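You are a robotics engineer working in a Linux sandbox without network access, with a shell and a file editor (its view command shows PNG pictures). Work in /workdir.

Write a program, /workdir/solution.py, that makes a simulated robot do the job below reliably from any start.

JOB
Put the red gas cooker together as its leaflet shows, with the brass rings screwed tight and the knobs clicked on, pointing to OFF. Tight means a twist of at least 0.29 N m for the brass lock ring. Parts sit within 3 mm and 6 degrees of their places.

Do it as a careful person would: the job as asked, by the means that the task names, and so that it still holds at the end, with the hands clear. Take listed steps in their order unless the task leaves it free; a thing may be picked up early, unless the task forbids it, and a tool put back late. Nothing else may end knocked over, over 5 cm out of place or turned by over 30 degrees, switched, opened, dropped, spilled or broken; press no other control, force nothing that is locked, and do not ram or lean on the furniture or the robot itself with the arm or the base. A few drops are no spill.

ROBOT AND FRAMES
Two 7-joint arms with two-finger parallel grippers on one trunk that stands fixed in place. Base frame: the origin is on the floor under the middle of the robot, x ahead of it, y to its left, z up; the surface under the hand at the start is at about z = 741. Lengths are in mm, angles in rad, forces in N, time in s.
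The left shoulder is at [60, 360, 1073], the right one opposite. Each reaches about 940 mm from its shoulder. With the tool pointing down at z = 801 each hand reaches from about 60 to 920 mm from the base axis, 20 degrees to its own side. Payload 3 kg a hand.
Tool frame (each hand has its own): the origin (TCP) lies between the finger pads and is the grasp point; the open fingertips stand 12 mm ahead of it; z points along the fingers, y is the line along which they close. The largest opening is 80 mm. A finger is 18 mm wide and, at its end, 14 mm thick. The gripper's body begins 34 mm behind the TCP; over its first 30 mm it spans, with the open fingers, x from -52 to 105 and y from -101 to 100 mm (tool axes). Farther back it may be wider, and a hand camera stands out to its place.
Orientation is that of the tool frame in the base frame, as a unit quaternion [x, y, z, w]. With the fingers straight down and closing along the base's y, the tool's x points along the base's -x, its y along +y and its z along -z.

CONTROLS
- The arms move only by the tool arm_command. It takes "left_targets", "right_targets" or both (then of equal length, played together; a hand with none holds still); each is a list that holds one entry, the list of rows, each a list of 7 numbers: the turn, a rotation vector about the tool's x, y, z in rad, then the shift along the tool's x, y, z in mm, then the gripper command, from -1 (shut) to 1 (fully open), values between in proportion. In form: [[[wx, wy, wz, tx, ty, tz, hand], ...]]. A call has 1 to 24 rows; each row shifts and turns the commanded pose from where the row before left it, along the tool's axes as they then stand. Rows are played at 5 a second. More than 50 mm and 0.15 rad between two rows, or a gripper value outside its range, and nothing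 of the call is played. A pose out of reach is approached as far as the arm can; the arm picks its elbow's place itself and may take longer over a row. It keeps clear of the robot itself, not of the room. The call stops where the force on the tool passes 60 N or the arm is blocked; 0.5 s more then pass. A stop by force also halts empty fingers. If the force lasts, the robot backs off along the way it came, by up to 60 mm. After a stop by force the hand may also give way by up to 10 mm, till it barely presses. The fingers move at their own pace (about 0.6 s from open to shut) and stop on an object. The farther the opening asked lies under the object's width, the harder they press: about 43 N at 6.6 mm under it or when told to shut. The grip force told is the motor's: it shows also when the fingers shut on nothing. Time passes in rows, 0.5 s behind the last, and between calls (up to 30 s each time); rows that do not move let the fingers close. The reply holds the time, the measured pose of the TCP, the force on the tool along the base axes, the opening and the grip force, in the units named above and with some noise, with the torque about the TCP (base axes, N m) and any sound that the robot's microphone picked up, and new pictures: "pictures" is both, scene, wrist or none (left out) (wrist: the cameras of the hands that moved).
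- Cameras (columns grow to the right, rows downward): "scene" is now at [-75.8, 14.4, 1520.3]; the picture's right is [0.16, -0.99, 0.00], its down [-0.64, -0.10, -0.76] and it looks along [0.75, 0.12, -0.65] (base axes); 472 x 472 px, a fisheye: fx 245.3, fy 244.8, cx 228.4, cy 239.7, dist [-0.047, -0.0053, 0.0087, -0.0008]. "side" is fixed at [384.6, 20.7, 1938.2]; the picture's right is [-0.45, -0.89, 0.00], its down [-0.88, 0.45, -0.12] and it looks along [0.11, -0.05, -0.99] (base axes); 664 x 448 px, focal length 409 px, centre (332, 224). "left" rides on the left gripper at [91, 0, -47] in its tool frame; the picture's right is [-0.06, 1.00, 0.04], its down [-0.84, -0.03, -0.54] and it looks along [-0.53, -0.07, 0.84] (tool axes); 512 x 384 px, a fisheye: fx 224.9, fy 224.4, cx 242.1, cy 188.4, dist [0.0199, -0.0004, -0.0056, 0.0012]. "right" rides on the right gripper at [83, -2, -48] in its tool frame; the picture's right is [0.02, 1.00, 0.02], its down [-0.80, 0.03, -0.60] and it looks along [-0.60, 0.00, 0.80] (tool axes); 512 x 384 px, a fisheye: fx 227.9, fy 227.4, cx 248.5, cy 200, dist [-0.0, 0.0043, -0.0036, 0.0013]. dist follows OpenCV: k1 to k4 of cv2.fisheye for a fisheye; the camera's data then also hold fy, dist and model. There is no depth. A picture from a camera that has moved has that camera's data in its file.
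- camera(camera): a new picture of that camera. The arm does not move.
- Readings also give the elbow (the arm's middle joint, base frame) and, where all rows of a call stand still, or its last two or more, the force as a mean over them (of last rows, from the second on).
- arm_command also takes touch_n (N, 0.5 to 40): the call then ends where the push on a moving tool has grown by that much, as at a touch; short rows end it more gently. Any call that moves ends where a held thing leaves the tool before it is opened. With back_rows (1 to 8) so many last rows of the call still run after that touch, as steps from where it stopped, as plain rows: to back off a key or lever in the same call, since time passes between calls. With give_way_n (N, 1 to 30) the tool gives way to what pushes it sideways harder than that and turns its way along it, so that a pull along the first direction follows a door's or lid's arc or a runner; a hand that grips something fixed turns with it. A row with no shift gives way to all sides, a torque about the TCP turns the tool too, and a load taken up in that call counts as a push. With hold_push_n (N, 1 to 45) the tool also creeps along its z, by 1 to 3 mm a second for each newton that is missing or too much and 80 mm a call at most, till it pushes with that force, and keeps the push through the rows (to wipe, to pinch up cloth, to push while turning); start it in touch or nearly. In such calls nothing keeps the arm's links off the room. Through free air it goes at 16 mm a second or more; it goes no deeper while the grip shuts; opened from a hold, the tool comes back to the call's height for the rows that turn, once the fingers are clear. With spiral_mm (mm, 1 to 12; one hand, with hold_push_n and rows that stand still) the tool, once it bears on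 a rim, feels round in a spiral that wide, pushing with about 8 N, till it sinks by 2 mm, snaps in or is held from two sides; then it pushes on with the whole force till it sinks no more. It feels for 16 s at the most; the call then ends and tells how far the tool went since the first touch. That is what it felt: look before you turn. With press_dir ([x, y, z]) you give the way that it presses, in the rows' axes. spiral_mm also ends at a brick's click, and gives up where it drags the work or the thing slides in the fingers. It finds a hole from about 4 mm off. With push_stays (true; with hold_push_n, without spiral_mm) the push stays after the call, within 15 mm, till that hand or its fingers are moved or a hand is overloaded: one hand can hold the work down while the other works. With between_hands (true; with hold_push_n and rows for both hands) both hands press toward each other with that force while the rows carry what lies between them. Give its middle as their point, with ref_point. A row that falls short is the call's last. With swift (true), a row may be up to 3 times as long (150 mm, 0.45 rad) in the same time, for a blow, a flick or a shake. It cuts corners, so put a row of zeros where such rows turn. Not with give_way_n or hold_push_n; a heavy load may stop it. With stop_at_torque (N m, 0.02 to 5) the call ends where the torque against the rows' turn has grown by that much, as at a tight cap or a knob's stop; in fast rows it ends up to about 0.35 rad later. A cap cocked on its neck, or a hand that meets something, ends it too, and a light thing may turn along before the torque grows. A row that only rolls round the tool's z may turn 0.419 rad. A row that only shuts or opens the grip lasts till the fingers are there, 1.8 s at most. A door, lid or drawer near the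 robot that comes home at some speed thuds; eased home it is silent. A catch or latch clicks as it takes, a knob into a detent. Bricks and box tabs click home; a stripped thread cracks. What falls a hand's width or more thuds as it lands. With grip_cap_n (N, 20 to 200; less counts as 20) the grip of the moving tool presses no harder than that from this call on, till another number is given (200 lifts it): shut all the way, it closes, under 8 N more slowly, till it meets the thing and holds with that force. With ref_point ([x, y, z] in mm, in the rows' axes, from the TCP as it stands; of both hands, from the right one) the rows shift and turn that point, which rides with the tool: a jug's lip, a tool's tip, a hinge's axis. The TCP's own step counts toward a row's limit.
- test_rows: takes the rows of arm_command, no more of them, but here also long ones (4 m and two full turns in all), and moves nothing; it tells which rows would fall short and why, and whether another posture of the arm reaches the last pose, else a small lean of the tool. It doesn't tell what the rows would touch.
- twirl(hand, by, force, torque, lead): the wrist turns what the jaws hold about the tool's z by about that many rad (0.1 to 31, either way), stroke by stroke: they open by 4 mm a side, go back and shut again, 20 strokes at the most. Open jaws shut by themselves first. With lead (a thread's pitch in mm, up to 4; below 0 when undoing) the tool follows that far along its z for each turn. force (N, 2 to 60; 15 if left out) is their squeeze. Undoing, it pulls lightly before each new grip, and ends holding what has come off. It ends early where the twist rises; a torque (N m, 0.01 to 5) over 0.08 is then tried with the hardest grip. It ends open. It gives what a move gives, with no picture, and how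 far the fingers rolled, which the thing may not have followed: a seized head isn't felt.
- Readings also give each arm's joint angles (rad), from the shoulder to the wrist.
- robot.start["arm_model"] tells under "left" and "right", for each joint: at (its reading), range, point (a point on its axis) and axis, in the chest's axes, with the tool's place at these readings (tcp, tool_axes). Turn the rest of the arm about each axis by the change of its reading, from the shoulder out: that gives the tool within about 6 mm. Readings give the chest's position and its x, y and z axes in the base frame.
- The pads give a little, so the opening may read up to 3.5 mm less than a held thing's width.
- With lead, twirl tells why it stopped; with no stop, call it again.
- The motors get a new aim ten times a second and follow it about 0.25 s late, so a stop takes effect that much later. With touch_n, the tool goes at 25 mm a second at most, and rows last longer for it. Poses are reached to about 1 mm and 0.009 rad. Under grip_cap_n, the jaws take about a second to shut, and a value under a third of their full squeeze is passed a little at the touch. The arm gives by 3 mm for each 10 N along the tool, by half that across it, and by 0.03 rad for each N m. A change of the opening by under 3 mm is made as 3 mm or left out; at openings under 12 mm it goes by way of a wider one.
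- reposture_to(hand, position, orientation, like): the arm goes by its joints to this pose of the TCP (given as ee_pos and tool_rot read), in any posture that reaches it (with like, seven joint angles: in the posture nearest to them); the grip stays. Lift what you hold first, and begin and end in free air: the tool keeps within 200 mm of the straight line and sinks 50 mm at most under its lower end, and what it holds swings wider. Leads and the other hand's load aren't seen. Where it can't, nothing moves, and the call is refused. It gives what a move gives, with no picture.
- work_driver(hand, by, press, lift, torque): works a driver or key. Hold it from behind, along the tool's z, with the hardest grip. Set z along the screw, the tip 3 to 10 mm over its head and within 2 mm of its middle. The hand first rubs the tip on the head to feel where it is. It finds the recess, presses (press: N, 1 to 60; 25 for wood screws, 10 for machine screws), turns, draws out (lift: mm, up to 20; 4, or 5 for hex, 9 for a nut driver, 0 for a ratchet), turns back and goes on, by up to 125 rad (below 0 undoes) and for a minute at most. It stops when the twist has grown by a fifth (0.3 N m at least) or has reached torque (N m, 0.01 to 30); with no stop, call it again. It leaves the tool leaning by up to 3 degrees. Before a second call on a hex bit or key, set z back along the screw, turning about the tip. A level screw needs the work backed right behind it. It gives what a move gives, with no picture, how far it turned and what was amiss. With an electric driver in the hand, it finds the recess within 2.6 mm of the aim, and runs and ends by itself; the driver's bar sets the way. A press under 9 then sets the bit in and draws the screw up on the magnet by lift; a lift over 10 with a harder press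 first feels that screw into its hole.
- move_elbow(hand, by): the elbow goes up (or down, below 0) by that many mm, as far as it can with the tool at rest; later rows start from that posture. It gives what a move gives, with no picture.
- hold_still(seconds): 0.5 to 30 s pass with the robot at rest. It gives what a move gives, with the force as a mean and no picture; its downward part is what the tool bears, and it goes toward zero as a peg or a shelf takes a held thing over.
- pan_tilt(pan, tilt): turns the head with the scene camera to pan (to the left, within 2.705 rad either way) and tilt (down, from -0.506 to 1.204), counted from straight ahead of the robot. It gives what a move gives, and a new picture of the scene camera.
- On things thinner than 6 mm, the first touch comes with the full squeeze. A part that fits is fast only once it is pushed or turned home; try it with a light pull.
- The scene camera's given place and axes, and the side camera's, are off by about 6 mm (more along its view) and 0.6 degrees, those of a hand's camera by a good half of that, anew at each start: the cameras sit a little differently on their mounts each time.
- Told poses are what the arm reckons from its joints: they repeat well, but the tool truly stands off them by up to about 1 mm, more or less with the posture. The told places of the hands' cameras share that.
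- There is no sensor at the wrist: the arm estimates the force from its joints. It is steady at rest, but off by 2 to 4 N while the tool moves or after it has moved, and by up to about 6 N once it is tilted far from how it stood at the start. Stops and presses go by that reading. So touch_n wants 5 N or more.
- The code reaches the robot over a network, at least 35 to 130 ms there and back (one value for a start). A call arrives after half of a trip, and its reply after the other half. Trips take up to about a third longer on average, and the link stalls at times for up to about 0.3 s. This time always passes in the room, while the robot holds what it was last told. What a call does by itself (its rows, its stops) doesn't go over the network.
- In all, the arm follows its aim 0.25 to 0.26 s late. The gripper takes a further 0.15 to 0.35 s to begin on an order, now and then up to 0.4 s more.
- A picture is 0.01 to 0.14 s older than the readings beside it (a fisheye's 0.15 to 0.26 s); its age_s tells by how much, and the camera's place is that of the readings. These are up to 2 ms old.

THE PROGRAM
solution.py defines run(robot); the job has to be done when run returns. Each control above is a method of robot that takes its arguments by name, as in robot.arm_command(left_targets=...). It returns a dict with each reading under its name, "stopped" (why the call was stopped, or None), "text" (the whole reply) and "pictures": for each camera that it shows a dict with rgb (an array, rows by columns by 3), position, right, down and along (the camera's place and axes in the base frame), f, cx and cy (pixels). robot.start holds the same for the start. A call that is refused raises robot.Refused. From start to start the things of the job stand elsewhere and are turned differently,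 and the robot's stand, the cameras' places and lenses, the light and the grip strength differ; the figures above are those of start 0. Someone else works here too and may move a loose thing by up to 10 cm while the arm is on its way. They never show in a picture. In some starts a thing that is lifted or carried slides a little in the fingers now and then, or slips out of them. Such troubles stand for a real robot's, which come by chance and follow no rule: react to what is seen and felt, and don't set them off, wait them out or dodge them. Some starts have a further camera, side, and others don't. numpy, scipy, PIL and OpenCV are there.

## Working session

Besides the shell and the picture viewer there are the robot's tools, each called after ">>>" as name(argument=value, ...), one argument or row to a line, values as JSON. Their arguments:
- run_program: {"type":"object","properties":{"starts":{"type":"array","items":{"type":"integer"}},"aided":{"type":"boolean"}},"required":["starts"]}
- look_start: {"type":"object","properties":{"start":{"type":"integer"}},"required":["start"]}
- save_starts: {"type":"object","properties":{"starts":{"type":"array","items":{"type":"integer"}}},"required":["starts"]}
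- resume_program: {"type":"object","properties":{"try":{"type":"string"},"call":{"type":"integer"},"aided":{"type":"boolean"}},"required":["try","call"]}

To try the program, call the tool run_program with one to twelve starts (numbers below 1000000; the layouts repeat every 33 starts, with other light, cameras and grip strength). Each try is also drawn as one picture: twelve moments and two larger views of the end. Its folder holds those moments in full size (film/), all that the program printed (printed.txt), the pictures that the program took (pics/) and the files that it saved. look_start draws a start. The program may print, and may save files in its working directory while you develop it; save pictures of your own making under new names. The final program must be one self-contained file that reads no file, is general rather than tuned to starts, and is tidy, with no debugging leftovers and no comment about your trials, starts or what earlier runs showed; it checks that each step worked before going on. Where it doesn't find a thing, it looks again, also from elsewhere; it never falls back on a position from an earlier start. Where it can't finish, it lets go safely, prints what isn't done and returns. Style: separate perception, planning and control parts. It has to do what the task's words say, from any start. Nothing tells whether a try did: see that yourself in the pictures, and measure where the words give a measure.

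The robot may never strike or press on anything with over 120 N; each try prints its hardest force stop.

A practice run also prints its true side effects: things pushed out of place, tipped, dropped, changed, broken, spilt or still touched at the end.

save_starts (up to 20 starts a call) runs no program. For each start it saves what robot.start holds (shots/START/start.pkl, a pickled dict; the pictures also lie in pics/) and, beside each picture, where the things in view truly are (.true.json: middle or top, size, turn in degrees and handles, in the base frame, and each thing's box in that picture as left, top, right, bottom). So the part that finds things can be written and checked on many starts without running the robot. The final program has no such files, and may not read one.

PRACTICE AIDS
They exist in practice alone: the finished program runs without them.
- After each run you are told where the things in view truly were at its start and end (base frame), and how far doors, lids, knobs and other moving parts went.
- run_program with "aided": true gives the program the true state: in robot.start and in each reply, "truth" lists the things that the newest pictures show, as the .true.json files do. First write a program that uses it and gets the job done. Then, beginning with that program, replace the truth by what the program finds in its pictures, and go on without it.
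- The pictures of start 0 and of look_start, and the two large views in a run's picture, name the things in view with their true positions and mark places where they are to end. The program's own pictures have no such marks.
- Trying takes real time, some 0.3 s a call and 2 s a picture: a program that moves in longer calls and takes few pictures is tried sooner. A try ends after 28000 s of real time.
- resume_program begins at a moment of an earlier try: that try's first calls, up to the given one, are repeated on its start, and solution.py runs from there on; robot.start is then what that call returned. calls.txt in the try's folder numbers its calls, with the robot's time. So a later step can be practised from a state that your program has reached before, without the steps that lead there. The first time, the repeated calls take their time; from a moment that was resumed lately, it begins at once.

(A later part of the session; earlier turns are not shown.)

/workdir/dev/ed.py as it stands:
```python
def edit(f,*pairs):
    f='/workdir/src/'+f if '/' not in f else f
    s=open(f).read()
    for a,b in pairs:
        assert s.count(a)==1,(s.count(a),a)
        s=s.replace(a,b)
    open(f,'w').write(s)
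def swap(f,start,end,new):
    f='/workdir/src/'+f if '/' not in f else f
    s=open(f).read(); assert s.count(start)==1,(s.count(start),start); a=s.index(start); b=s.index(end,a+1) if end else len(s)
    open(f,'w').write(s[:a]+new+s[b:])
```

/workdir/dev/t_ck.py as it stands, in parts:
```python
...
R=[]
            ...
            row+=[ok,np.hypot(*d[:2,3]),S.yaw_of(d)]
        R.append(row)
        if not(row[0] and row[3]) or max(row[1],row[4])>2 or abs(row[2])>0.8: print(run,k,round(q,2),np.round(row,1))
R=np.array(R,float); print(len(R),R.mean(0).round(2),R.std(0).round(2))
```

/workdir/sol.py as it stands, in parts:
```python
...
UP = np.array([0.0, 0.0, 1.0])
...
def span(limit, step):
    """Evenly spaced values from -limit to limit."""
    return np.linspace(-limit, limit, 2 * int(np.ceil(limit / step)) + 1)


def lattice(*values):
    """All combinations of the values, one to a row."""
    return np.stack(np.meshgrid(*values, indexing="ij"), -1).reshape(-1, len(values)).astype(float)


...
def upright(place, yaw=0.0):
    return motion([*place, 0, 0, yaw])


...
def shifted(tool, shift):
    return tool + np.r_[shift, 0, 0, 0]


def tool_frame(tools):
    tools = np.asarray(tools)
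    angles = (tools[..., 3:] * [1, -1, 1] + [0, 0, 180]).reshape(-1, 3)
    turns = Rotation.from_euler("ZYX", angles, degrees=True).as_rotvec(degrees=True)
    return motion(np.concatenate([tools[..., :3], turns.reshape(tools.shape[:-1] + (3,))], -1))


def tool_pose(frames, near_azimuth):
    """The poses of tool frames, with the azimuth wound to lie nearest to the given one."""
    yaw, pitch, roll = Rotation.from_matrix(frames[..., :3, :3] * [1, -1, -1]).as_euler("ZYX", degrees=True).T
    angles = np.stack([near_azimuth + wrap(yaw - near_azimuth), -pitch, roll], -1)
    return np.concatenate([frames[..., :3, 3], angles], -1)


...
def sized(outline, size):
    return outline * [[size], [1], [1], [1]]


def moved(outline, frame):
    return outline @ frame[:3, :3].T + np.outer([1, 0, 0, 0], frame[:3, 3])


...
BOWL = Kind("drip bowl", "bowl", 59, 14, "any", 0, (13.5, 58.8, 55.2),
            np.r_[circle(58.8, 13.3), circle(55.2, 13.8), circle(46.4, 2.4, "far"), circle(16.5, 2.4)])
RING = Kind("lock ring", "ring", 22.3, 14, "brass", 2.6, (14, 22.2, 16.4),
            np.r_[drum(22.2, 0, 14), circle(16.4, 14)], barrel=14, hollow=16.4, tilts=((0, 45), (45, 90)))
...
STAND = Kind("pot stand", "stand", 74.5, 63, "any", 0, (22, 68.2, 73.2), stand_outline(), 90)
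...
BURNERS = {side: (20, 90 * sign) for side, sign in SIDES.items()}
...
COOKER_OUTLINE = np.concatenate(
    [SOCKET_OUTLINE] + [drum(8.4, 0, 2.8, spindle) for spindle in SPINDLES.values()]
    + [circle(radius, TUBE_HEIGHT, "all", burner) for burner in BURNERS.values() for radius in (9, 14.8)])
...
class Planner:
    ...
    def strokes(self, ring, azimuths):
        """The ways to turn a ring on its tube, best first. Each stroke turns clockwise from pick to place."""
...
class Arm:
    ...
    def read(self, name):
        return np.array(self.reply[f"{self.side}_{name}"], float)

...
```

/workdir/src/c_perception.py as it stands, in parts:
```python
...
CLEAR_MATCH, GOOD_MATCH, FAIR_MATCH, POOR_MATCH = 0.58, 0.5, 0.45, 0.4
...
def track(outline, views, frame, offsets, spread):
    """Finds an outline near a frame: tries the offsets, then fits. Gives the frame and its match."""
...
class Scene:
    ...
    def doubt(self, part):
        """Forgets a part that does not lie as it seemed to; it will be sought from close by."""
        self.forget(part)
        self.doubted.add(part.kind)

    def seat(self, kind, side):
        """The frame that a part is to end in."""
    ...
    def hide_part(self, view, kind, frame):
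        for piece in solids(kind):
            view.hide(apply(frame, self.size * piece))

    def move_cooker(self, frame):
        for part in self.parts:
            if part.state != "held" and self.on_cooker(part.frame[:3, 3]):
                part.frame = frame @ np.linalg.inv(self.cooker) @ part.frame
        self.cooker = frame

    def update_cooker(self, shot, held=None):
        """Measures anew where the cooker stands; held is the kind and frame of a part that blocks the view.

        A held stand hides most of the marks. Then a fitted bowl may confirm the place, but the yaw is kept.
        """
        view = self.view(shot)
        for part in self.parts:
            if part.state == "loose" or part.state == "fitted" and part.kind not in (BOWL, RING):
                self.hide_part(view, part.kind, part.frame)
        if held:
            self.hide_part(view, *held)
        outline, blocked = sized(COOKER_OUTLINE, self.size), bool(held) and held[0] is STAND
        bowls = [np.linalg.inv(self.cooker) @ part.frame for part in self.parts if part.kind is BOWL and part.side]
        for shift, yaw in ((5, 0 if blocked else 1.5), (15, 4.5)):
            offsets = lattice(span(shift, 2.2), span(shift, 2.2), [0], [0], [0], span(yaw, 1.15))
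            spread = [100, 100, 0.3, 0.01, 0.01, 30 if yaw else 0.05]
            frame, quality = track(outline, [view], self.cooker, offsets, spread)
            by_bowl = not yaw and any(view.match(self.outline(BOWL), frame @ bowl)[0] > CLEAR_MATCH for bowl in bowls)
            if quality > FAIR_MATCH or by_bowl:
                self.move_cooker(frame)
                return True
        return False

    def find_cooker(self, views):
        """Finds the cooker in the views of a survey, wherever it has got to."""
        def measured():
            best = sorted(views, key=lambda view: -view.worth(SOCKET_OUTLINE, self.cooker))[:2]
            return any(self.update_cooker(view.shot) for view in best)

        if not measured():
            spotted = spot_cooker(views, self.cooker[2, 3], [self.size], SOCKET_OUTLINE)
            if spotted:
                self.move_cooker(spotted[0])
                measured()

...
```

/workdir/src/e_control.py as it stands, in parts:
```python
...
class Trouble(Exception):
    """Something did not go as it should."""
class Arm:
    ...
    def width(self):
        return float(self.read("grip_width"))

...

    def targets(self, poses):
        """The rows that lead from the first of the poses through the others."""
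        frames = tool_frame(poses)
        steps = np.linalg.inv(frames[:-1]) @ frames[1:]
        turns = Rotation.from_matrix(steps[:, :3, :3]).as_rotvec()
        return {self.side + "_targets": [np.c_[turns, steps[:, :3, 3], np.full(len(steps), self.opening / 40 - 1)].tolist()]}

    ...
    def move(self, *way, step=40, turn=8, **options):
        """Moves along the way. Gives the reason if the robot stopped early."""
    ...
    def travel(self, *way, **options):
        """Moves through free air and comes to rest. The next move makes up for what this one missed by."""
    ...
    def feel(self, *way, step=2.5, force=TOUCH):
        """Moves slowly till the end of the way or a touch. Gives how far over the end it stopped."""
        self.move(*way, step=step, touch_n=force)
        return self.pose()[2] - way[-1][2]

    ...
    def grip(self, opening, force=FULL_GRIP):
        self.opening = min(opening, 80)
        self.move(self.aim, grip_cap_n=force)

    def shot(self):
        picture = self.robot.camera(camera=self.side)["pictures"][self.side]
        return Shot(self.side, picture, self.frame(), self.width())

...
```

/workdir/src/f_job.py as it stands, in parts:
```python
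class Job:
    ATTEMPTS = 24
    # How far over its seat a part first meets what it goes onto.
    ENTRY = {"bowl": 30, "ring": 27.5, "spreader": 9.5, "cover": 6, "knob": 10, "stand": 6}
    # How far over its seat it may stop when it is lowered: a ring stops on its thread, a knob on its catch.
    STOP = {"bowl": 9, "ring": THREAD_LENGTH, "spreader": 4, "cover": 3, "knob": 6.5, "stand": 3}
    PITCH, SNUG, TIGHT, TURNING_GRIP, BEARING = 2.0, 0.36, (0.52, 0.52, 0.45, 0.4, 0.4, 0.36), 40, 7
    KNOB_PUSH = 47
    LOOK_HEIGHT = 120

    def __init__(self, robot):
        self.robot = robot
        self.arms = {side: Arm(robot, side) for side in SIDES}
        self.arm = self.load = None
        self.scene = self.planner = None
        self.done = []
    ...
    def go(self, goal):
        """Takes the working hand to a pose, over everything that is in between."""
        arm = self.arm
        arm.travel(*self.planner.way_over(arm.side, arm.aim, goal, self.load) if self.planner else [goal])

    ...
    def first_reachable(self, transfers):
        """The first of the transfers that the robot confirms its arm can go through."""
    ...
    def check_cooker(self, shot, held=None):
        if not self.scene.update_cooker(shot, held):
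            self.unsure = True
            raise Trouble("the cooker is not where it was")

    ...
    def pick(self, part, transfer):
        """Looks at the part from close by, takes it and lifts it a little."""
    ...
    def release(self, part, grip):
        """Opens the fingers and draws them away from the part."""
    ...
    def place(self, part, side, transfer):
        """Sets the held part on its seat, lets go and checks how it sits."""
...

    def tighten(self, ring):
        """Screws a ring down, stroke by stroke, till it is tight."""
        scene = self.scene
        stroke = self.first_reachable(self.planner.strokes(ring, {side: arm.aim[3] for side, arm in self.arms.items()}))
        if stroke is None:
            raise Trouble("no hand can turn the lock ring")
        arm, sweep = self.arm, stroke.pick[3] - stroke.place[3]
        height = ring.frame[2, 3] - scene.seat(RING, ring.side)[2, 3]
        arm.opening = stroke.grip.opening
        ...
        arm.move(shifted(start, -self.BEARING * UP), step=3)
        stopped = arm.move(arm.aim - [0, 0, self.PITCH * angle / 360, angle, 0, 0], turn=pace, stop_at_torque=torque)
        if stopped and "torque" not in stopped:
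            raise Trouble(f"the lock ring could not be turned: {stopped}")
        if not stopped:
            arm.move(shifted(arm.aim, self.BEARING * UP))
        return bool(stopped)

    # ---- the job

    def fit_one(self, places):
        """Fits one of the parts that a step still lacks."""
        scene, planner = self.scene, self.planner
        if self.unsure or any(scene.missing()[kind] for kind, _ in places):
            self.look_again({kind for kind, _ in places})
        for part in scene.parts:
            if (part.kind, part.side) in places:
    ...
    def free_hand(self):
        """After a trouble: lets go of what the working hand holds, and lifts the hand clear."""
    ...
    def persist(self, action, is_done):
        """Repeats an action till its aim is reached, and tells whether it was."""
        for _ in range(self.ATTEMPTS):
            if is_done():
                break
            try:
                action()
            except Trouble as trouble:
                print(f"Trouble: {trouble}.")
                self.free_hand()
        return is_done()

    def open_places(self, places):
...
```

```bash
cd /workdir && python - <<'E'
import sys; sys.path.insert(0,'dev')
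from ed import *
swap('c_perception.py','    def update_cooker','    def find_cooker','''    def update_cooker(self, shot, held=None):
        """Measures anew where the cooker stands; held is the kind and frame of a part that blocks the view.

        A held stand hides most of the cooker's marks, so then the bowls serve as marks too.
        """
        view, outline = self.view(shot), sized(COOKER_OUTLINE, self.size)
        for part in self.parts:
            if part.state == "loose" or part.state == "fitted" and part.kind not in (BOWL, RING):
                self.hide_part(view, part.kind, part.frame)
        if held:
            self.hide_part(view, *held)
        searches = [(5, 1.5), (15, 4.5)]
        if held and held[0] is STAND:
            bowls = [moved(BOWL.outline, upright([*burner, 0])) for burner in BURNERS.values()]
            outline, searches = np.r_[outline, sized(np.concatenate(bowls), self.size)], [(5, 0)]
        for shift, yaw in searches:
            offsets = lattice(span(shift, 2.2), span(shift, 2.2), [0], [0], [0], span(yaw, 1.15))
            frame, quality = track(outline, [view], self.cooker, offsets, [100, 100, 0.3, 0.01, 0.01, 0.05 + 20 * yaw])
            if quality > FAIR_MATCH:
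                self.move_cooker(frame)
                return True
        return False

''')
s=open('dev/t_ck.py').read()
s=s.replace("R=[]\n","R=[]\nQ=[];_t=S.track\ndef tr(*a):\n    o=_t(*a); Q.append(o[1]); return o\nS.track=tr\n").replace("        R.append(row)","        row.append(Q[-1]); R.append(row)").replace("np.round(row,1)","np.round(row,2)").replace("or abs(row[2])>0.8","or row[-1]<0.52")
open('dev/t_ck.py','w').write(s)
E
python dev/build.py log; python dev/t_ck.py '027_*' '029_*' '028_*'
```

```text
027_start54 96 0.66 [ 1.    2.15  0.13  1.    2.89 -0.    0.79]
027_start54 97 0.64 [ 1.    1.82  2.13  1.    2.08 -0.    0.78]
027_start75 62 0.54 [1.   3.02 0.25 1.   2.52 0.06 0.68]
027_start78 64 0.7 [ 1.    2.12 -0.26  1.    1.87  0.    0.69]
027_start80 64 0.74 [ 1.    2.63 -0.11  1.    2.22 -0.03  0.81]
027_start82 66 0.64 [ 1.    2.97  0.76  1.    1.06 -0.    0.76]
029_start98 66 0.7 [1.   2.84 0.2  1.   1.62 0.01 0.84]
029_start99 61 0.73 [ 1.    2.25 -0.15  1.    2.85 -0.01  0.73]
029_start99 67 0.64 [ 1.    0.68 -0.29  1.    2.49 -0.    0.63]
029_start99 68 0.49 [0.   0.   0.   1.   1.8  0.01 0.6 ]
028_start69 288 0.66 [ 1.    2.21 -0.17  1.    2.4  -0.02  0.78]
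028_start69 289 0.56 [ 1.    2.07  2.18  1.    1.86 -0.02  0.75]
028_start69 303 0.68 [ 1.    3.39  2.38  1.    0.7  -0.    0.73]
028_start69 304 0.51 [ 1.    3.38 -2.5   1.    3.26  0.01  0.55]
028_start69 305 0.65 [ 1.    1.7  -1.3   1.    2.12  0.    0.68]
028_start73 222 0.65 [0.   0.   0.   1.   0.43 0.   0.5 ]
028_start73 236 0.39 [0.   0.   0.   0.   0.   0.   0.42]
98 [0.97 1.   0.09 0.99 1.09 0.   0.73] [0.17 0.77 0.6  0.1  0.68 0.02 0.09]
```

```bash
cd /workdir && python - <<'E'
import sys; sys.path.insert(0,'dev')
from ed import *
swap('f_job.py','    def tighten','    # ---- the job','''    def reach_round(self, ring, stroke, height):
        """Sets the open fingers round a ring that stands this high over its seat. Gives their pose at the seat."""
        scene, arm = self.scene, self.arm
        arm.opening = stroke.grip.opening
        self.go(shifted(stroke.pick, 45 * UP))
        on_cooker = np.linalg.inv(scene.cooker) @ tool_frame(stroke.pick)
        self.check_cooker(arm.shot())
        tool = tool_pose(scene.cooker @ on_cooker, stroke.pick[3])
        arm.travel(shifted(tool, (height + 16) * UP), step=10)
        if arm.feel(shifted(tool, height * UP), step=4) > 4:
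            scene.doubt(ring)
            raise Trouble("the fingers met something over the lock ring")
        return tool

    def tighten(self, ring):
        """Screws a ring down, stroke by stroke, till it feels snug and a slow stroke then confirms that it is tight."""
        scene, azimuths = self.scene, {side: arm.aim[3] for side, arm in self.arms.items()}
        stroke = self.first_reachable(self.planner.strokes(ring, azimuths))
        if stroke is None:
            raise Trouble("no hand can turn the lock ring")
        arm, sweep = self.arm, stroke.pick[3] - stroke.place[3]
        height = ring.frame[2, 3] - scene.seat(RING, ring.side)[2, 3]
        first = self.reach_round(ring, stroke, height)
        snug, torques, idle = False, list(self.TIGHT), []
        while torques and height > -3 * self.PITCH:
            start = shifted(first, max(height, 0) * UP)
            arm.travel(start)
            arm.grip(0, self.TURNING_GRIP)
            if abs(arm.width() - stroke.grip.width) > 5:
                scene.doubt(ring)
                raise Trouble("the fingers missed the lock ring")
            if snug and self.turn(35, 1.5, torques.pop(0), []):
                return self.release(ring, stroke.grip)
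            angle, pace = (min(sweep, 60), 4) if height < 1.1 * self.PITCH else (sweep, 8)
            snug = not snug and self.turn(angle, pace, self.SNUG, idle)
            height += self.PITCH * (arm.aim[3] - start[3]) / 360
            ring.frame = scene.seat(RING, ring.side) @ upright([0, 0, max(height, 0)])
            arm.grip(stroke.grip.width + 10)
        raise Trouble("the lock ring does not get tight")

    def turn(self, angle, pace, torque, idle):
        """Turns the held ring clockwise, bearing on it so that the cooker does not turn along.

        Tells whether the twist reached that torque. Its reading drifts, so the list idle gathers the readings
        taken without load, and their mean counts as zero.
        """
        arm = self.arm
        arm.move(shifted(arm.aim, -self.BEARING * UP), step=3)
        idle.append(arm.twist())
        growth = torque + float(np.clip(np.mean(idle) - idle[-1], -0.2, 0.1))
        stopped = arm.move(arm.aim - [0, 0, self.PITCH * angle / 360, angle, 0, 0], turn=pace, stop_at_torque=growth)
        if stopped and "torque" not in stopped:
            raise Trouble(f"the lock ring could not be turned: {stopped}")
        if not stopped:
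            idle.append(arm.twist())
            arm.move(shifted(arm.aim, self.BEARING * UP))
        return bool(stopped)

''')
edit('f_job.py',('''            self.unsure = True
            raise Trouble("the cooker is not where it was")''','''            raise Trouble("the cooker is not where it was")'''),
('''                self.free_hand()
''','''                self.free_hand()
                self.unsure = True
'''),
('''    PITCH, SNUG, TIGHT, TURNING_GRIP, BEARING = 2.0, 0.36, (0.52, 0.52, 0.45, 0.4, 0.4, 0.36), 40, 7
''','''    PITCH = 2.0
    # Torques in N m. The later ones of TIGHT are for pads that slip before the first is reached.
    SNUG, TIGHT = 0.36, (0.52, 0.52, 0.45, 0.4, 0.4, 0.36)
    TURNING_GRIP = 40
    BEARING = 9.5                                 # how far under a ring the hand aims while it turns it
'''))
edit('e_control.py',('''    def targets(self''','''    def twist(self):
        return float(self.read("torque")[2])

    def targets(self'''))
E
python dev/build.py log && python -c "import sol"
```

```text
(no output)
```

>>> run_program(
  starts=[91,100,101,102,103,104,105,106,107,108,109,110],
  aided=true,
)

```text
start 91: the program ran to its end; ended at 960 s after 548 calls; force stops 0; side effects: none; picture: runs/030_start91/film.png
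truly, at the start (base frame, mm): gas cooker middle [811.0, -148.0, 790.0], turned -96.0 degrees; drip bowl middle [582.0, 183.0, 756.0], turned 179.0 degrees; large flame spreader middle [568.0, -230.0, 760.0], turned -158.0 degrees; large burner cover middle [617.0, -34.0, 755.0], turned -129.0 degrees; round pot stand middle [779.0, 133.0, 779.0], turned -95.0 degrees; drip bowl middle [610.0, -412.0, 756.0], turned 110.0 degrees; small flame spreader middle [461.0, -117.0, 760.0], turned 106.0 degrees; small burner cover middle [439.0, -347.0, 755.0], turned -173.0 degrees; round pot stand middle [921.0, -474.0, 779.0], turned -101.0 degrees; brass lock ring middle [648.0, -135.0, 756.0], turned 80.0 degrees; cooker knob middle [664.0, 63.0, 762.0], turned 64.0 degrees; brass lock ring middle [676.0, -190.0, 756.0], turned 40.0 degrees; cooker knob middle [532.0, 55.0, 762.0], turned -128.0 degrees; brass dome middle [660.0, 308.0, 757.0], turned 126.0 degrees; wooden crank grip middle [566.0, 413.0, 768.0], turned 64.0 degrees; thumb nut middle [718.0, 351.0, 756.0], turned 45.0 degrees
truly, at the end (base frame, mm): gas cooker middle [826.0, -145.0, 790.0], turned -99.0 degrees; drip bowl middle [859.0, -54.0, 808.0], turned 59.0 degrees; large flame spreader middle [859.0, -55.0, 832.0], turned 1.0 degrees; large burner cover middle [859.0, -55.0, 843.0], turned 23.0 degrees; round pot stand middle [858.0, -54.0, 831.0], turned -99.0 degrees; drip bowl middle [833.0, -222.0, 808.0], turned -109.0 degrees; small flame spreader middle [832.0, -222.0, 832.0], turned -132.0 degrees; small burner cover middle [832.0, -221.0, 843.0], turned -12.0 degrees; round pot stand middle [832.0, -222.0, 831.0], turned -98.0 degrees; brass lock ring middle [833.0, -222.0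, 811.0], turned -149.0 degrees; cooker knob middle [753.0, -162.0, 817.0], turned -99.0 degrees; brass lock ring middle [859.0, -55.0, 811.0], turned -151.0 degrees; cooker knob middle [764.0, -88.0, 817.0], turned -99.0 degrees; wooden crank grip middle [566.0, 413.0, 768.0], turned 64.0 degrees; nylon spacer middle [635.0, 396.0, 758.0], turned -87.0 degrees; brass dome middle [660.0, 308.0, 757.0], turned 126.0 degrees
TROUBLE a part slipped out of the right hand
The cooker is put together.

start 100: the program ran to its end; ended at 812 s after 437 calls; force stops 0; side effects: none; picture: runs/030_start100/film.png
truly, at the start (base frame, mm): gas cooker middle [746.0, -155.0, 780.0], turned -92.0 degrees; drip bowl middle [539.0, 165.0, 746.0], turned -96.0 degrees; large flame spreader middle [506.0, -247.0, 750.0], turned 121.0 degrees; large burner cover middle [414.0, -239.0, 745.0], turned -169.0 degrees; round pot stand middle [781.0, 113.0, 769.0], turned -110.0 degrees; drip bowl middle [629.0, -507.0, 746.0], turned -6.0 degrees; small flame spreader middle [650.0, 100.0, 750.0], turned -116.0 degrees; small burner cover middle [526.0, -14.0, 745.0], turned 51.0 degrees; round pot stand middle [902.0, -546.0, 769.0], turned 168.0 degrees; brass lock ring middle [582.0, -396.0, 746.0], turned 85.0 degrees; cooker knob middle [357.0, -175.0, 752.0], turned 157.0 degrees; brass lock ring middle [608.0, -16.0, 746.0], turned -91.0 degrees; cooker knob middle [422.0, -310.0, 752.0], turned 174.0 degrees; brass dome middle [611.0, 290.0, 749.0], turned 56.0 degrees; thumb nut middle [713.0, 249.0, 748.0], turned 100.0 degrees; nylon spacer middle [646.0, 345.0, 750.0], turned -137.0 degrees
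truly, at the end (base frame, mm): gas cooker middle [746.0, -155.0, 780.0], turned -92.0 degrees; drip bowl middle [768.0, -62.0, 799.0], turned -105.0 degrees; large flame spreader middle [768.0, -61.0, 823.0], turned -92.0 degrees; large burner cover middle [769.0, -61.0, 834.0], turned -61.0 degrees; round pot stand middle [768.0, -62.0, 822.0], turned -92.0 degrees; drip bowl middle [764.0, -232.0, 799.0], turned 134.0 degrees; small flame spreader middle [763.0, -231.0, 823.0], turned -108.0 degrees; small burner cover middle [764.0, -231.0, 834.0], turned -164.0 degrees; round pot stand middle [763.0, -232.0, 822.0], turned 177.0 degrees; brass lock ring middle [763.0, -232.0, 802.0], turned 177.0 degrees; cooker knob middle [678.0, -106.0, 808.0], turned -92.0 degrees; brass lock ring middle [768.0, -61.0, 802.0], turned -99.0 degrees; cooker knob middle [675.0, -181.0, 808.0], turned -92.0 degrees; wooden crank grip middle [607.0, 387.0, 761.0], turned 41.0 degrees; nylon spacer middle [646.0, 345.0, 750.0], turned -137.0 degrees; brass dome middle [611.0, 290.0, 749.0], turned 56.0 degrees
The cooker is put together.

start 101: the program ran to its end; ended at 944 s after 478 calls; force stops 0; side effects: none; picture: runs/030_start101/film.png
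truly, at the start (base frame, mm): gas cooker middle [779.0, -14.0, 782.0], turned -90.0 degrees; drip bowl middle [539.0, 236.0, 746.0], turned 119.0 degrees; large flame spreader middle [538.0, -119.0, 751.0], turned 77.0 degrees; large burner cover middle [613.0, 74.0, 745.0], turned 73.0 degrees; round pot stand middle [805.0, 327.0, 771.0], turned -87.0 degrees; drip bowl middle [558.0, -332.0, 746.0], turned 87.0 degrees; small flame spreader middle [557.0, 126.0, 751.0], turned -116.0 degrees; small burner cover middle [450.0, -18.0, 745.0], turned -108.0 degrees; round pot stand middle [873.0, -315.0, 771.0], turned 64.0 degrees; brass lock ring middle [480.0, -184.0, 746.0], turned 67.0 degrees; cooker knob middle [616.0, -169.0, 753.0], turned 95.0 degrees; brass lock ring middle [637.0, -50.0, 746.0], turned -153.0 degrees; cooker knob middle [666.0, 205.0, 753.0], turned 83.0 degrees; brass dome middle [657.0, 427.0, 748.0], turned 114.0 degrees; wooden crank grip middle [602.0, 486.0, 760.0], turned 46.0 degrees; thumb nut middle [745.0, 428.0, 747.0], turned 100.0 degrees
truly, at the end (base frame, mm): gas cooker middle [783.0, -12.0, 782.0], turned -91.0 degrees; drip bowl middle [802.0, -93.0, 802.0], turned 89.0 degrees; large flame spreader middle [804.0, 87.0, 828.0], turned 111.0 degrees; large burner cover middle [804.0, 87.0, 839.0], turned 62.0 degrees; round pot stand middle [803.0, 88.0, 827.0], turned -91.0 degrees; drip bowl middle [804.0, 88.0, 802.0], turned -118.0 degrees; small flame spreader middle [802.0, -92.0, 828.0], turned 93.0 degrees; small burner cover middle [802.0, -92.0, 839.0], turned 41.0 degrees; round pot stand middle [801.0, -93.0, 827.0], turned 89.0 degrees; brass lock ring middle [801.0, -92.0, 805.0], turned 36.0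 degrees; cooker knob middle [708.0, -41.0, 812.0], turned -91.0 degrees; brass lock ring middle [804.0, 87.0, 805.0], turned 35.0 degrees; cooker knob middle [709.0, 39.0, 812.0], turned -91.0 degrees; wooden crank grip middle [602.0, 486.0, 760.0], turned 46.0 degrees; brass dome middle [657.0, 427.0, 748.0], turned 114.0 degrees; nylon spacer middle [642.0, 591.0, 749.0], turned -91.0 degrees
TROUBLE a part slipped out of the left hand
The cooker is put together.

start 102: the program ran to its end; ended at 979 s after 533 calls; force stops 0; side effects: none; picture: runs/030_start102/film.png
truly, at the start (base frame, mm): gas cooker middle [765.0, 102.0, 776.0], turned -82.0 degrees; drip bowl middle [593.0, 446.0, 742.0], turned 71.0 degrees; large flame spreader middle [559.0, -42.0, 746.0], turned 29.0 degrees; large burner cover middle [540.0, 75.0, 741.0], turned 117.0 degrees; round pot stand middle [837.0, 426.0, 765.0], turned -104.0 degrees; drip bowl middle [607.0, -213.0, 742.0], turned -108.0 degrees; small flame spreader middle [748.0, -181.0, 746.0], turned -2.0 degrees; small burner cover middle [415.0, 116.0, 741.0], turned 84.0 degrees; round pot stand middle [886.0, -212.0, 765.0], turned 72.0 degrees; brass lock ring middle [414.0, -23.0, 742.0], turned 111.0 degrees; cooker knob middle [574.0, 192.0, 748.0], turned -45.0 degrees; brass lock ring middle [443.0, -110.0, 742.0], turned 54.0 degrees; cooker knob middle [481.0, 244.0, 748.0], turned 136.0 degrees
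truly, at the end (base frame, mm): gas cooker middle [768.0, 100.0, 776.0], turned -82.0 degrees; drip bowl middle [774.0, 197.0, 795.0], turned -61.0 degrees; large flame spreader middle [774.0, 197.0, 820.0], turned 37.0 degrees; large burner cover middle [773.0, 197.0, 831.0], turned -22.0 degrees; round pot stand middle [775.0, 197.0, 819.0], turned -82.0 degrees; drip bowl middle [798.0, 26.0, 795.0], turned 49.0 degrees; small flame spreader middle [798.0, 27.0, 820.0], turned 16.0 degrees; small burner cover middle [799.0, 26.0, 831.0], turned -49.0 degrees; round pot stand middle [798.0, 27.0, 819.0], turned 98.0 degrees; brass lock ring middle [774.0, 198.0, 798.0], turned 46.0 degrees; cooker knob middle [691.0, 138.0, 805.0], turned -82.0 degrees; brass lock ring middle [798.0, 27.0, 798.0], turned -5.0 degrees; cooker knob middle [702.0, 62.0, 805.0], turned -82.0 degrees; wooden crank grip middle [505.0, 587.0, 755.0], turned 116.0 degrees; brass dome middle [584.0, 569.0, 744.0], turned 69.0 degrees; nylon spacer middle [532.0, 654.0, 744.0], turned -40.0 degrees
TROUBLE a part slipped out of the left hand
TROUBLE the drip bowl is not where it was
The cooker is put together.

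start 103: the program ran to its end; ended at 1006 s after 557 calls; force stops 0; side effects: none; picture: runs/030_start103/film.png
truly, at the start (base frame, mm): gas cooker middle [764.0, -66.0, 787.0], turned -101.0 degrees; drip bowl middle [535.0, 244.0, 752.0], turned -179.0 degrees; large flame spreader middle [546.0, -101.0, 757.0], turned -13.0 degrees; large burner cover middle [589.0, 35.0, 751.0], turned 114.0 degrees; round pot stand middle [770.0, 277.0, 776.0], turned -95.0 degrees; drip bowl middle [565.0, -393.0, 752.0], turned 113.0 degrees; small flame spreader middle [444.0, 45.0, 757.0], turned -168.0 degrees; small burner cover middle [604.0, 170.0, 751.0], turned -44.0 degrees; round pot stand middle [740.0, -394.0, 776.0], turned -166.0 degrees; brass lock ring middle [443.0, -52.0, 752.0], turned -70.0 degrees; cooker knob middle [452.0, -113.0, 759.0], turned 50.0 degrees; brass lock ring middle [533.0, 92.0, 752.0], turned 129.0 degrees; cooker knob middle [527.0, -184.0, 759.0], turned -56.0 degrees; thumb nut middle [705.0, 393.0, 752.0], turned 91.0 degrees; brass dome middle [635.0, 425.0, 754.0], turned 92.0 degrees; thumb nut middle [679.0, 472.0, 752.0], turned 86.0 degrees
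truly, at the end (base frame, mm): gas cooker middle [765.0, -65.0, 787.0], turned -101.0 degrees; drip bowl middle [770.0, -145.0, 807.0], turned -1.0 degrees; large flame spreader middle [804.0, 26.0, 832.0], turned 16.0 degrees; large burner cover middle [804.0, 27.0, 843.0], turned -47.0 degrees; round pot stand middle [804.0, 27.0, 831.0], turned 169.0 degrees; drip bowl middle [804.0, 27.0, 807.0], turned -119.0 degrees; small flame spreader middle [770.0, -145.0, 832.0], turned -157.0 degrees; small burner cover middle [770.0, -145.0, 843.0], turned -75.0 degrees; round pot stand middle [769.0, -145.0, 831.0], turned -101.0 degrees; brass lock ring middle [770.0, -145.0, 810.0], turned 136.0 degrees; cooker knob middle [704.0, -3.0, 816.0], turned -101.0 degrees; brass lock ring middle [803.0, 27.0, 810.0], turned -160.0 degrees; cooker knob middle [689.0, -79.0, 816.0], turned -101.0 degrees; wooden crank grip middle [616.0, 505.0, 764.0], turned 140.0 degrees; brass dome middle [635.0, 425.0, 754.0], turned 92.0 degrees; nylon spacer middle [659.0, 552.0, 754.0], turned -71.0 degrees
TROUBLE a part slipped out of the left hand
The cooker is put together.

start 104: the program ran to its end; ended at 808 s after 433 calls; force stops 0; side effects: none; picture: runs/030_start104/film.png
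truly, at the start (base frame, mm): gas cooker middle [752.0, -200.0, 791.0], turned -96.0 degrees; drip bowl middle [689.0, 151.0, 753.0], turned 166.0 degrees; large flame spreader middle [358.0, -192.0, 758.0], turned -175.0 degrees; large burner cover middle [503.0, -210.0, 752.0], turned -132.0 degrees; round pot stand middle [922.0, 136.0, 779.0], turned 83.0 degrees; drip bowl middle [576.0, -466.0, 753.0], turned 64.0 degrees; small flame spreader middle [479.0, -287.0, 758.0], turned -145.0 degrees; small burner cover middle [562.0, -11.0, 752.0], turned 178.0 degrees; round pot stand middle [821.0, -523.0, 779.0], turned 35.0 degrees; brass lock ring middle [621.0, 72.0, 753.0], turned -172.0 degrees; cooker knob middle [615.0, -34.0, 760.0], turned -115.0 degrees; brass lock ring middle [559.0, 98.0, 753.0], turned 42.0 degrees; cooker knob middle [556.0, -271.0, 760.0], turned -39.0 degrees; brass dome middle [658.0, 262.0, 755.0], turned 92.0 degrees; wooden crank grip middle [584.0, 288.0, 766.0], turned 83.0 degrees; thumb nut middle [712.0, 315.0, 753.0], turned 111.0 degrees
truly, at the end (base frame, mm): gas cooker middle [751.0, -200.0, 791.0], turned -96.0 degrees; drip bowl middle [783.0, -97.0, 812.0], turned 169.0 degrees; large flame spreader middle [784.0, -97.0, 839.0], turned -51.0 degrees; large burner cover middle [784.0, -96.0, 851.0], turned -27.0 degrees; round pot stand middle [783.0, -98.0, 838.0], turned 84.0 degrees; drip bowl middle [764.0, -287.0, 812.0], turned -60.0 degrees; small flame spreader middle [763.0, -286.0, 839.0], turned -21.0 degrees; small burner cover middle [762.0, -285.0, 851.0], turned 172.0 degrees; round pot stand middle [764.0, -287.0, 838.0], turned -6.0 degrees; brass lock ring middle [763.0, -286.0, 815.0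], turned -11.0 degrees; cooker knob middle [670.0, -223.0, 823.0], turned -96.0 degrees; brass lock ring middle [784.0, -97.0, 815.0], turned -167.0 degrees; cooker knob middle [679.0, -139.0, 823.0], turned -96.0 degrees; nylon spacer middle [647.0, 408.0, 755.0], turned -115.0 degrees; wooden crank grip middle [584.0, 288.0, 766.0], turned 83.0 degrees; spice catcher middle [653.0, 641.0, 764.0], turned -96.0 degrees
The cooker is put together.

start 105: the program ran to its end; ended at 902 s after 461 calls; force stops 0; side effects: none; picture: runs/030_start105/film.png
truly, at the start (base frame, mm): gas cooker middle [743.0, 27.0, 777.0], turned -82.0 degrees; drip bowl middle [574.0, 347.0, 739.0], turned 118.0 degrees; large flame spreader middle [421.0, -70.0, 743.0], turned -59.0 degrees; large burner cover middle [569.0, 87.0, 738.0], turned 82.0 degrees; round pot stand middle [829.0, 349.0, 765.0], turned -169.0 degrees; drip bowl middle [549.0, -330.0, 739.0], turned 86.0 degrees; small flame spreader middle [573.0, -166.0, 743.0], turned -157.0 degrees; small burner cover middle [493.0, 37.0, 738.0], turned 3.0 degrees; round pot stand middle [800.0, -299.0, 765.0], turned 123.0 degrees; brass lock ring middle [448.0, 90.0, 739.0], turned 22.0 degrees; cooker knob middle [557.0, 238.0, 746.0], turned -87.0 degrees; brass lock ring middle [401.0, 234.0, 739.0], turned 145.0 degrees; cooker knob middle [493.0, -48.0, 746.0], turned 129.0 degrees; brass dome middle [532.0, 444.0, 739.0], turned 62.0 degrees; wooden crank grip middle [528.0, 508.0, 750.0], turned 79.0 degrees; thumb nut middle [606.0, 505.0, 738.0], turned 47.0 degrees
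truly, at the end (base frame, mm): gas cooker middle [743.0, 27.0, 777.0], turned -82.0 degrees; drip bowl middle [775.0, -54.0, 798.0], turned 75.0 degrees; large flame spreader middle [750.0, 135.0, 826.0], turned -72.0 degrees; large burner cover middle [751.0, 135.0, 838.0], turned 69.0 degrees; round pot stand middle [750.0, 136.0, 825.0], turned -172.0 degrees; drip bowl middle [751.0, 136.0, 798.0], turned 131.0 degrees; small flame spreader middle [775.0, -53.0, 826.0], turned -20.0 degrees; small burner cover middle [776.0, -53.0, 838.0], turned -9.0 degrees; round pot stand middle [775.0, -54.0, 825.0], turned 98.0 degrees; brass lock ring middle [750.0, 136.0, 802.0], turned -107.0 degrees; cooker knob middle [658.0, 70.0, 809.0], turned -82.0 degrees; brass lock ring middle [775.0, -54.0, 802.0], turned -12.0 degrees; cooker knob middle [669.0, -15.0, 809.0], turned -82.0 degrees; wooden crank grip middle [528.0, 508.0, 750.0], turned 79.0 degrees; brass dome middle [532.0, 444.0, 739.0], turned 62.0 degrees; thumb nut middle [583.0, 553.0, 738.0], turned 64.0 degrees
TROUBLE the fingers missed the drip bowl
The cooker is put together.

start 106: the program ran to its end; ended at 1053 s after 597 calls; force stops 0; side effects: none; picture: runs/030_start106/film.png
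truly, at the start (base frame, mm): gas cooker middle [825.0, -209.0, 784.0], turned -96.0 degrees; drip bowl middle [670.0, 224.0, 748.0], turned -99.0 degrees; large flame spreader middle [693.0, 37.0, 753.0], turned -46.0 degrees; large burner cover middle [580.0, -94.0, 747.0], turned -167.0 degrees; round pot stand middle [878.0, 90.0, 772.0], turned 71.0 degrees; drip bowl middle [500.0, -491.0, 748.0], turned -132.0 degrees; small flame spreader middle [636.0, -314.0, 753.0], turned 33.0 degrees; small burner cover middle [549.0, 21.0, 747.0], turned -101.0 degrees; round pot stand middle [946.0, -527.0, 772.0], turned -122.0 degrees; brass lock ring middle [646.0, -197.0, 748.0], turned 160.0 degrees; cooker knob middle [469.0, -281.0, 754.0], turned 1.0 degrees; brass lock ring middle [488.0, -88.0, 748.0], turned -174.0 degrees; cooker knob middle [516.0, -206.0, 754.0], turned 109.0 degrees; wooden crank grip middle [642.0, 378.0, 762.0], turned 57.0 degrees
truly, at the end (base frame, mm): gas cooker middle [825.0, -210.0, 784.0], turned -96.0 degrees; drip bowl middle [855.0, -114.0, 804.0], turned 95.0 degrees; large flame spreader middle [856.0, -114.0, 829.0], turned -41.0 degrees; large burner cover middle [857.0, -114.0, 840.0], turned -33.0 degrees; round pot stand middle [835.0, -291.0, 828.0], turned 174.0 degrees; drip bowl middle [836.0, -292.0, 804.0], turned 42.0 degrees; small flame spreader middle [836.0, -292.0, 829.0], turned 68.0 degrees; small burner cover middle [837.0, -292.0, 840.0], turned -118.0 degrees; round pot stand middle [855.0, -114.0, 828.0], turned -96.0 degrees; brass lock ring middle [836.0, -291.0, 807.0], turned -26.0 degrees; cooker knob middle [748.0, -232.0, 813.0], turned -96.0 degrees; brass lock ring middle [856.0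, -114.0, 807.0], turned 115.0 degrees; cooker knob middle [757.0, -153.0, 813.0], turned -97.0 degrees; wooden crank grip middle [642.0, 378.0, 762.0], turned 57.0 degrees; nylon spacer middle [699.0, 403.0, 751.0], turned -74.0 degrees
TROUBLE the drip bowl is not where it was
TROUBLE the cooker is not where it was
The cooker is put together.

start 107: the program ran to its end; ended at 970 s after 497 calls; force stops 0; side effects: none; picture: runs/030_start107/film.png
truly, at the start (base frame, mm): gas cooker middle [770.0, -23.0, 793.0], turned -89.0 degrees; drip bowl middle [652.0, 301.0, 756.0], turned 35.0 degrees; large flame spreader middle [599.0, 4.0, 761.0], turned 144.0 degrees; large burner cover middle [505.0, -330.0, 755.0], turned -136.0 degrees; round pot stand middle [905.0, 263.0, 781.0], turned 163.0 degrees; drip bowl middle [613.0, -381.0, 756.0], turned 100.0 degrees; small flame spreader middle [631.0, -88.0, 761.0], turned -165.0 degrees; small burner cover middle [592.0, -170.0, 755.0], turned -115.0 degrees; round pot stand middle [788.0, -337.0, 781.0], turned -163.0 degrees; brass lock ring middle [606.0, 92.0, 756.0], turned 79.0 degrees; cooker knob middle [410.0, 181.0, 763.0], turned -40.0 degrees; brass lock ring middle [488.0, 69.0, 756.0], turned -174.0 degrees; cooker knob middle [489.0, -81.0, 763.0], turned -72.0 degrees; brass dome middle [634.0, 405.0, 757.0], turned 76.0 degrees; wooden crank grip middle [584.0, 448.0, 768.0], turned 93.0 degrees
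truly, at the end (base frame, mm): gas cooker middle [770.0, -23.0, 793.0], turned -89.0 degrees; drip bowl middle [793.0, -104.0, 813.0], turned -9.0 degrees; large flame spreader middle [789.0, 80.0, 839.0], turned 135.0 degrees; large burner cover middle [789.0, 80.0, 851.0], turned 55.0 degrees; round pot stand middle [788.0, 79.0, 838.0], turned -179.0 degrees; drip bowl middle [788.0, 79.0, 813.0], turned -140.0 degrees; small flame spreader middle [792.0, -104.0, 839.0], turned -154.0 degrees; small burner cover middle [792.0, -104.0, 851.0], turned -110.0 degrees; round pot stand middle [792.0, -104.0, 838.0], turned -88.0 degrees; brass lock ring middle [788.0, 79.0, 817.0], turned -149.0 degrees; cooker knob middle [694.0, 26.0, 823.0], turned -88.0 degrees; brass lock ring middle [792.0, -104.0, 817.0], turned -74.0 degrees; cooker knob middle [695.0, -55.0, 823.0], turned -89.0 degrees; wooden crank grip middle [584.0, 448.0, 768.0], turned 93.0 degrees; nylon spacer middle [623.0, 533.0, 758.0], turned -149.0 degrees; brass dome middle [634.0, 405.0, 757.0], turned 76.0 degrees
TROUBLE the fingers missed the small burner cover
The cooker is put together.

start 108: the program ran to its end; ended at 809 s after 435 calls; force stops 0; side effects: none; picture: runs/030_start108/film.png
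truly, at the start (base frame, mm): gas cooker middle [771.0, 153.0, 783.0], turned -83.0 degrees; drip bowl middle [439.0, 459.0, 748.0], turned 49.0 degrees; large flame spreader middle [618.0, 76.0, 752.0], turned -97.0 degrees; large burner cover middle [406.0, 263.0, 747.0], turned -44.0 degrees; round pot stand middle [729.0, 471.0, 772.0], turned 4.0 degrees; drip bowl middle [553.0, -166.0, 748.0], turned -41.0 degrees; small flame spreader middle [549.0, -16.0, 752.0], turned -118.0 degrees; small burner cover middle [413.0, 182.0, 747.0], turned -159.0 degrees; round pot stand middle [759.0, -173.0, 772.0], turned -95.0 degrees; brass lock ring middle [600.0, 190.0, 748.0], turned -74.0 degrees; cooker knob middle [556.0, 350.0, 754.0], turned 81.0 degrees; brass lock ring middle [649.0, 9.0, 748.0], turned -122.0 degrees; cooker knob middle [446.0, -43.0, 754.0], turned 31.0 degrees; wooden crank grip middle [438.0, 600.0, 761.0], turned 149.0 degrees; thumb nut middle [611.0, 574.0, 749.0], turned 83.0 degrees; brass dome middle [518.0, 634.0, 750.0], turned 74.0 degrees
truly, at the end (base frame, mm): gas cooker middle [772.0, 153.0, 783.0], turned -83.0 degrees; drip bowl middle [780.0, 250.0, 802.0], turned -114.0 degrees; large flame spreader middle [780.0, 250.0, 826.0], turned -99.0 degrees; large burner cover middle [780.0, 250.0, 837.0], turned -167.0 degrees; round pot stand middle [780.0, 250.0, 825.0], turned 6.0 degrees; drip bowl middle [800.0, 78.0, 802.0], turned 118.0 degrees; small flame spreader middle [801.0, 78.0, 826.0], turned -131.0 degrees; small burner cover middle [801.0, 78.0, 837.0], turned 58.0 degrees; round pot stand middle [799.0, 79.0, 825.0], turned -84.0 degrees; brass lock ring middle [780.0, 250.0, 805.0], turned 38.0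 degrees; cooker knob middle [696.0, 192.0, 811.0], turned -84.0 degrees; brass lock ring middle [800.0, 79.0, 805.0], turned -3.0 degrees; cooker knob middle [705.0, 116.0, 811.0], turned -83.0 degrees; wooden crank grip middle [438.0, 600.0, 761.0], turned 149.0 degrees; brass dome middle [518.0, 634.0, 750.0], turned 74.0 degrees; thumb nut middle [611.0, 574.0, 749.0], turned 83.0 degrees
The cooker is put together.

start 109: the program ran to its end; ended at 2461 s after 1169 calls; force stops 0; side effects: none; picture: runs/030_start109/film.png
truly, at the start (base frame, mm): gas cooker middle [799.0, 39.0, 778.0], turned -89.0 degrees; drip bowl middle [490.0, 338.0, 743.0], turned -44.0 degrees; large flame spreader middle [567.0, 45.0, 748.0], turned 71.0 degrees; large burner cover middle [575.0, -76.0, 742.0], turned 70.0 degrees; round pot stand middle [874.0, 381.0, 767.0], turned -81.0 degrees; drip bowl middle [695.0, -204.0, 743.0], turned 105.0 degrees; small flame spreader middle [705.0, 286.0, 748.0], turned -113.0 degrees; small burner cover middle [453.0, -83.0, 742.0], turned -34.0 degrees; round pot stand middle [924.0, -249.0, 767.0], turned -103.0 degrees; brass lock ring middle [503.0, 216.0, 743.0], turned -126.0 degrees; cooker knob middle [445.0, 101.0, 749.0], turned 49.0 degrees; brass lock ring middle [628.0, 182.0, 743.0], turned -145.0 degrees; cooker knob middle [543.0, -278.0, 749.0], turned -106.0 degrees; brass dome middle [568.0, 528.0, 745.0], turned 63.0 degrees
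truly, at the end (base frame, mm): gas cooker middle [462.0, 49.0, 778.0], turned -95.0 degrees; drip bowl middle [489.0, 144.0, 797.0], turned 156.0 degrees; large flame spreader middle [489.0, 144.0, 822.0], turned -55.0 degrees; large burner cover middle [489.0, 144.0, 833.0], turned 84.0 degrees; round pot stand middle [874.0, 381.0, 767.0], turned -81.0 degrees; drip bowl middle [475.0, -31.0, 797.0], turned 100.0 degrees; small flame spreader middle [474.0, -30.0, 822.0], turned -142.0 degrees; small burner cover middle [884.0, 273.0, 742.0], turned -72.0 degrees; round pot stand middle [924.0, -249.0, 767.0], turned -103.0 degrees; brass lock ring middle [490.0, 143.0, 800.0], turned 40.0 degrees; cooker knob middle [348.0, 105.0, 749.0], turned 33.0 degrees; brass lock ring middle [474.0, -30.0, 800.0], turned 162.0 degrees; cooker knob middle [543.0, -278.0, 749.0], turned -106.0 degrees; wooden crank grip middle [484.0, 564.0, 755.0], turned 40.0 degrees; brass dome middle [568.0, 528.0, 745.0], turned 63.0 degrees; thumb nut middle [631.0, 532.0, 743.0], turned 97.0 degrees
l burner cover
TROUBLE no hand can take the small burner cover
TROUBLE no hand can take the small burner cover
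TROUBLE no hand can take the small burner cover
TROUBLE no hand can take the small burner cover
TROUBLE no hand can take the small burner cover
TROUBLE no hand can take the small burner cover
TROUBLE no hand can take the small burner cover
TROUBLE no hand can take the small burner cover
Not done: small burner cover (right), knob (left), knob (right), pot stand (left), pot stand (right)

start 110: the program ran to its end; ended at 940 s after 512 calls; force stops 0; side effects: none; picture: runs/030_start110/film.png
truly, at the start (base frame, mm): gas cooker middle [742.0, 61.0, 774.0], turned -85.0 degrees; drip bowl middle [431.0, 366.0, 739.0], turned -141.0 degrees; large flame spreader middle [593.0, -91.0, 744.0], turned 88.0 degrees; large burner cover middle [577.0, -16.0, 739.0], turned -91.0 degrees; round pot stand middle [704.0, 388.0, 763.0], turned -93.0 degrees; drip bowl middle [537.0, -225.0, 739.0], turned 153.0 degrees; small flame spreader middle [446.0, -39.0, 744.0], turned -108.0 degrees; small burner cover middle [469.0, 166.0, 739.0], turned -6.0 degrees; round pot stand middle [762.0, -231.0, 763.0], turned -118.0 degrees; brass lock ring middle [414.0, 51.0, 739.0], turned 2.0 degrees; cooker knob middle [569.0, 281.0, 746.0], turned -43.0 degrees; brass lock ring middle [568.0, 139.0, 739.0], turned 85.0 degrees; cooker knob middle [501.0, -121.0, 746.0], turned -11.0 degrees; thumb nut middle [608.0, 482.0, 740.0], turned 83.0 degrees
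truly, at the end (base frame, mm): gas cooker middle [750.0, 61.0, 774.0], turned -86.0 degrees; drip bowl middle [774.0, -14.0, 793.0], turned 44.0 degrees; large flame spreader middle [763.0, 156.0, 817.0], turned 111.0 degrees; large burner cover middle [763.0, 156.0, 828.0], turned -98.0 degrees; round pot stand middle [763.0, 158.0, 816.0], turned -86.0 degrees; drip bowl middle [763.0, 157.0, 793.0], turned -42.0 degrees; small flame spreader middle [774.0, -13.0, 817.0], turned 35.0 degrees; small burner cover middle [774.0, -14.0, 828.0], turned -152.0 degrees; round pot stand middle [773.0, -13.0, 816.0], turned -87.0 degrees; brass lock ring middle [763.0, 157.0, 795.0], turned -61.0 degrees; cooker knob middle [676.0, 104.0, 802.0], turned -87.0 degrees; brass lock ring middle [773.0, -13.0, 795.0], turned 1.0 degrees; cooker knob middle [681.0, 28.0, 802.0], turned -86.0 degrees; wooden crank grip middle [510.0, 613.0, 751.0], turned 105.0 degrees; brass dome middle [584.0, 555.0, 741.0], turned 86.0 degrees; thumb nut middle [608.0, 482.0, 740.0], turned 83.0 degrees
TROUBLE the fingers missed the knob
The cooker is put together.
```

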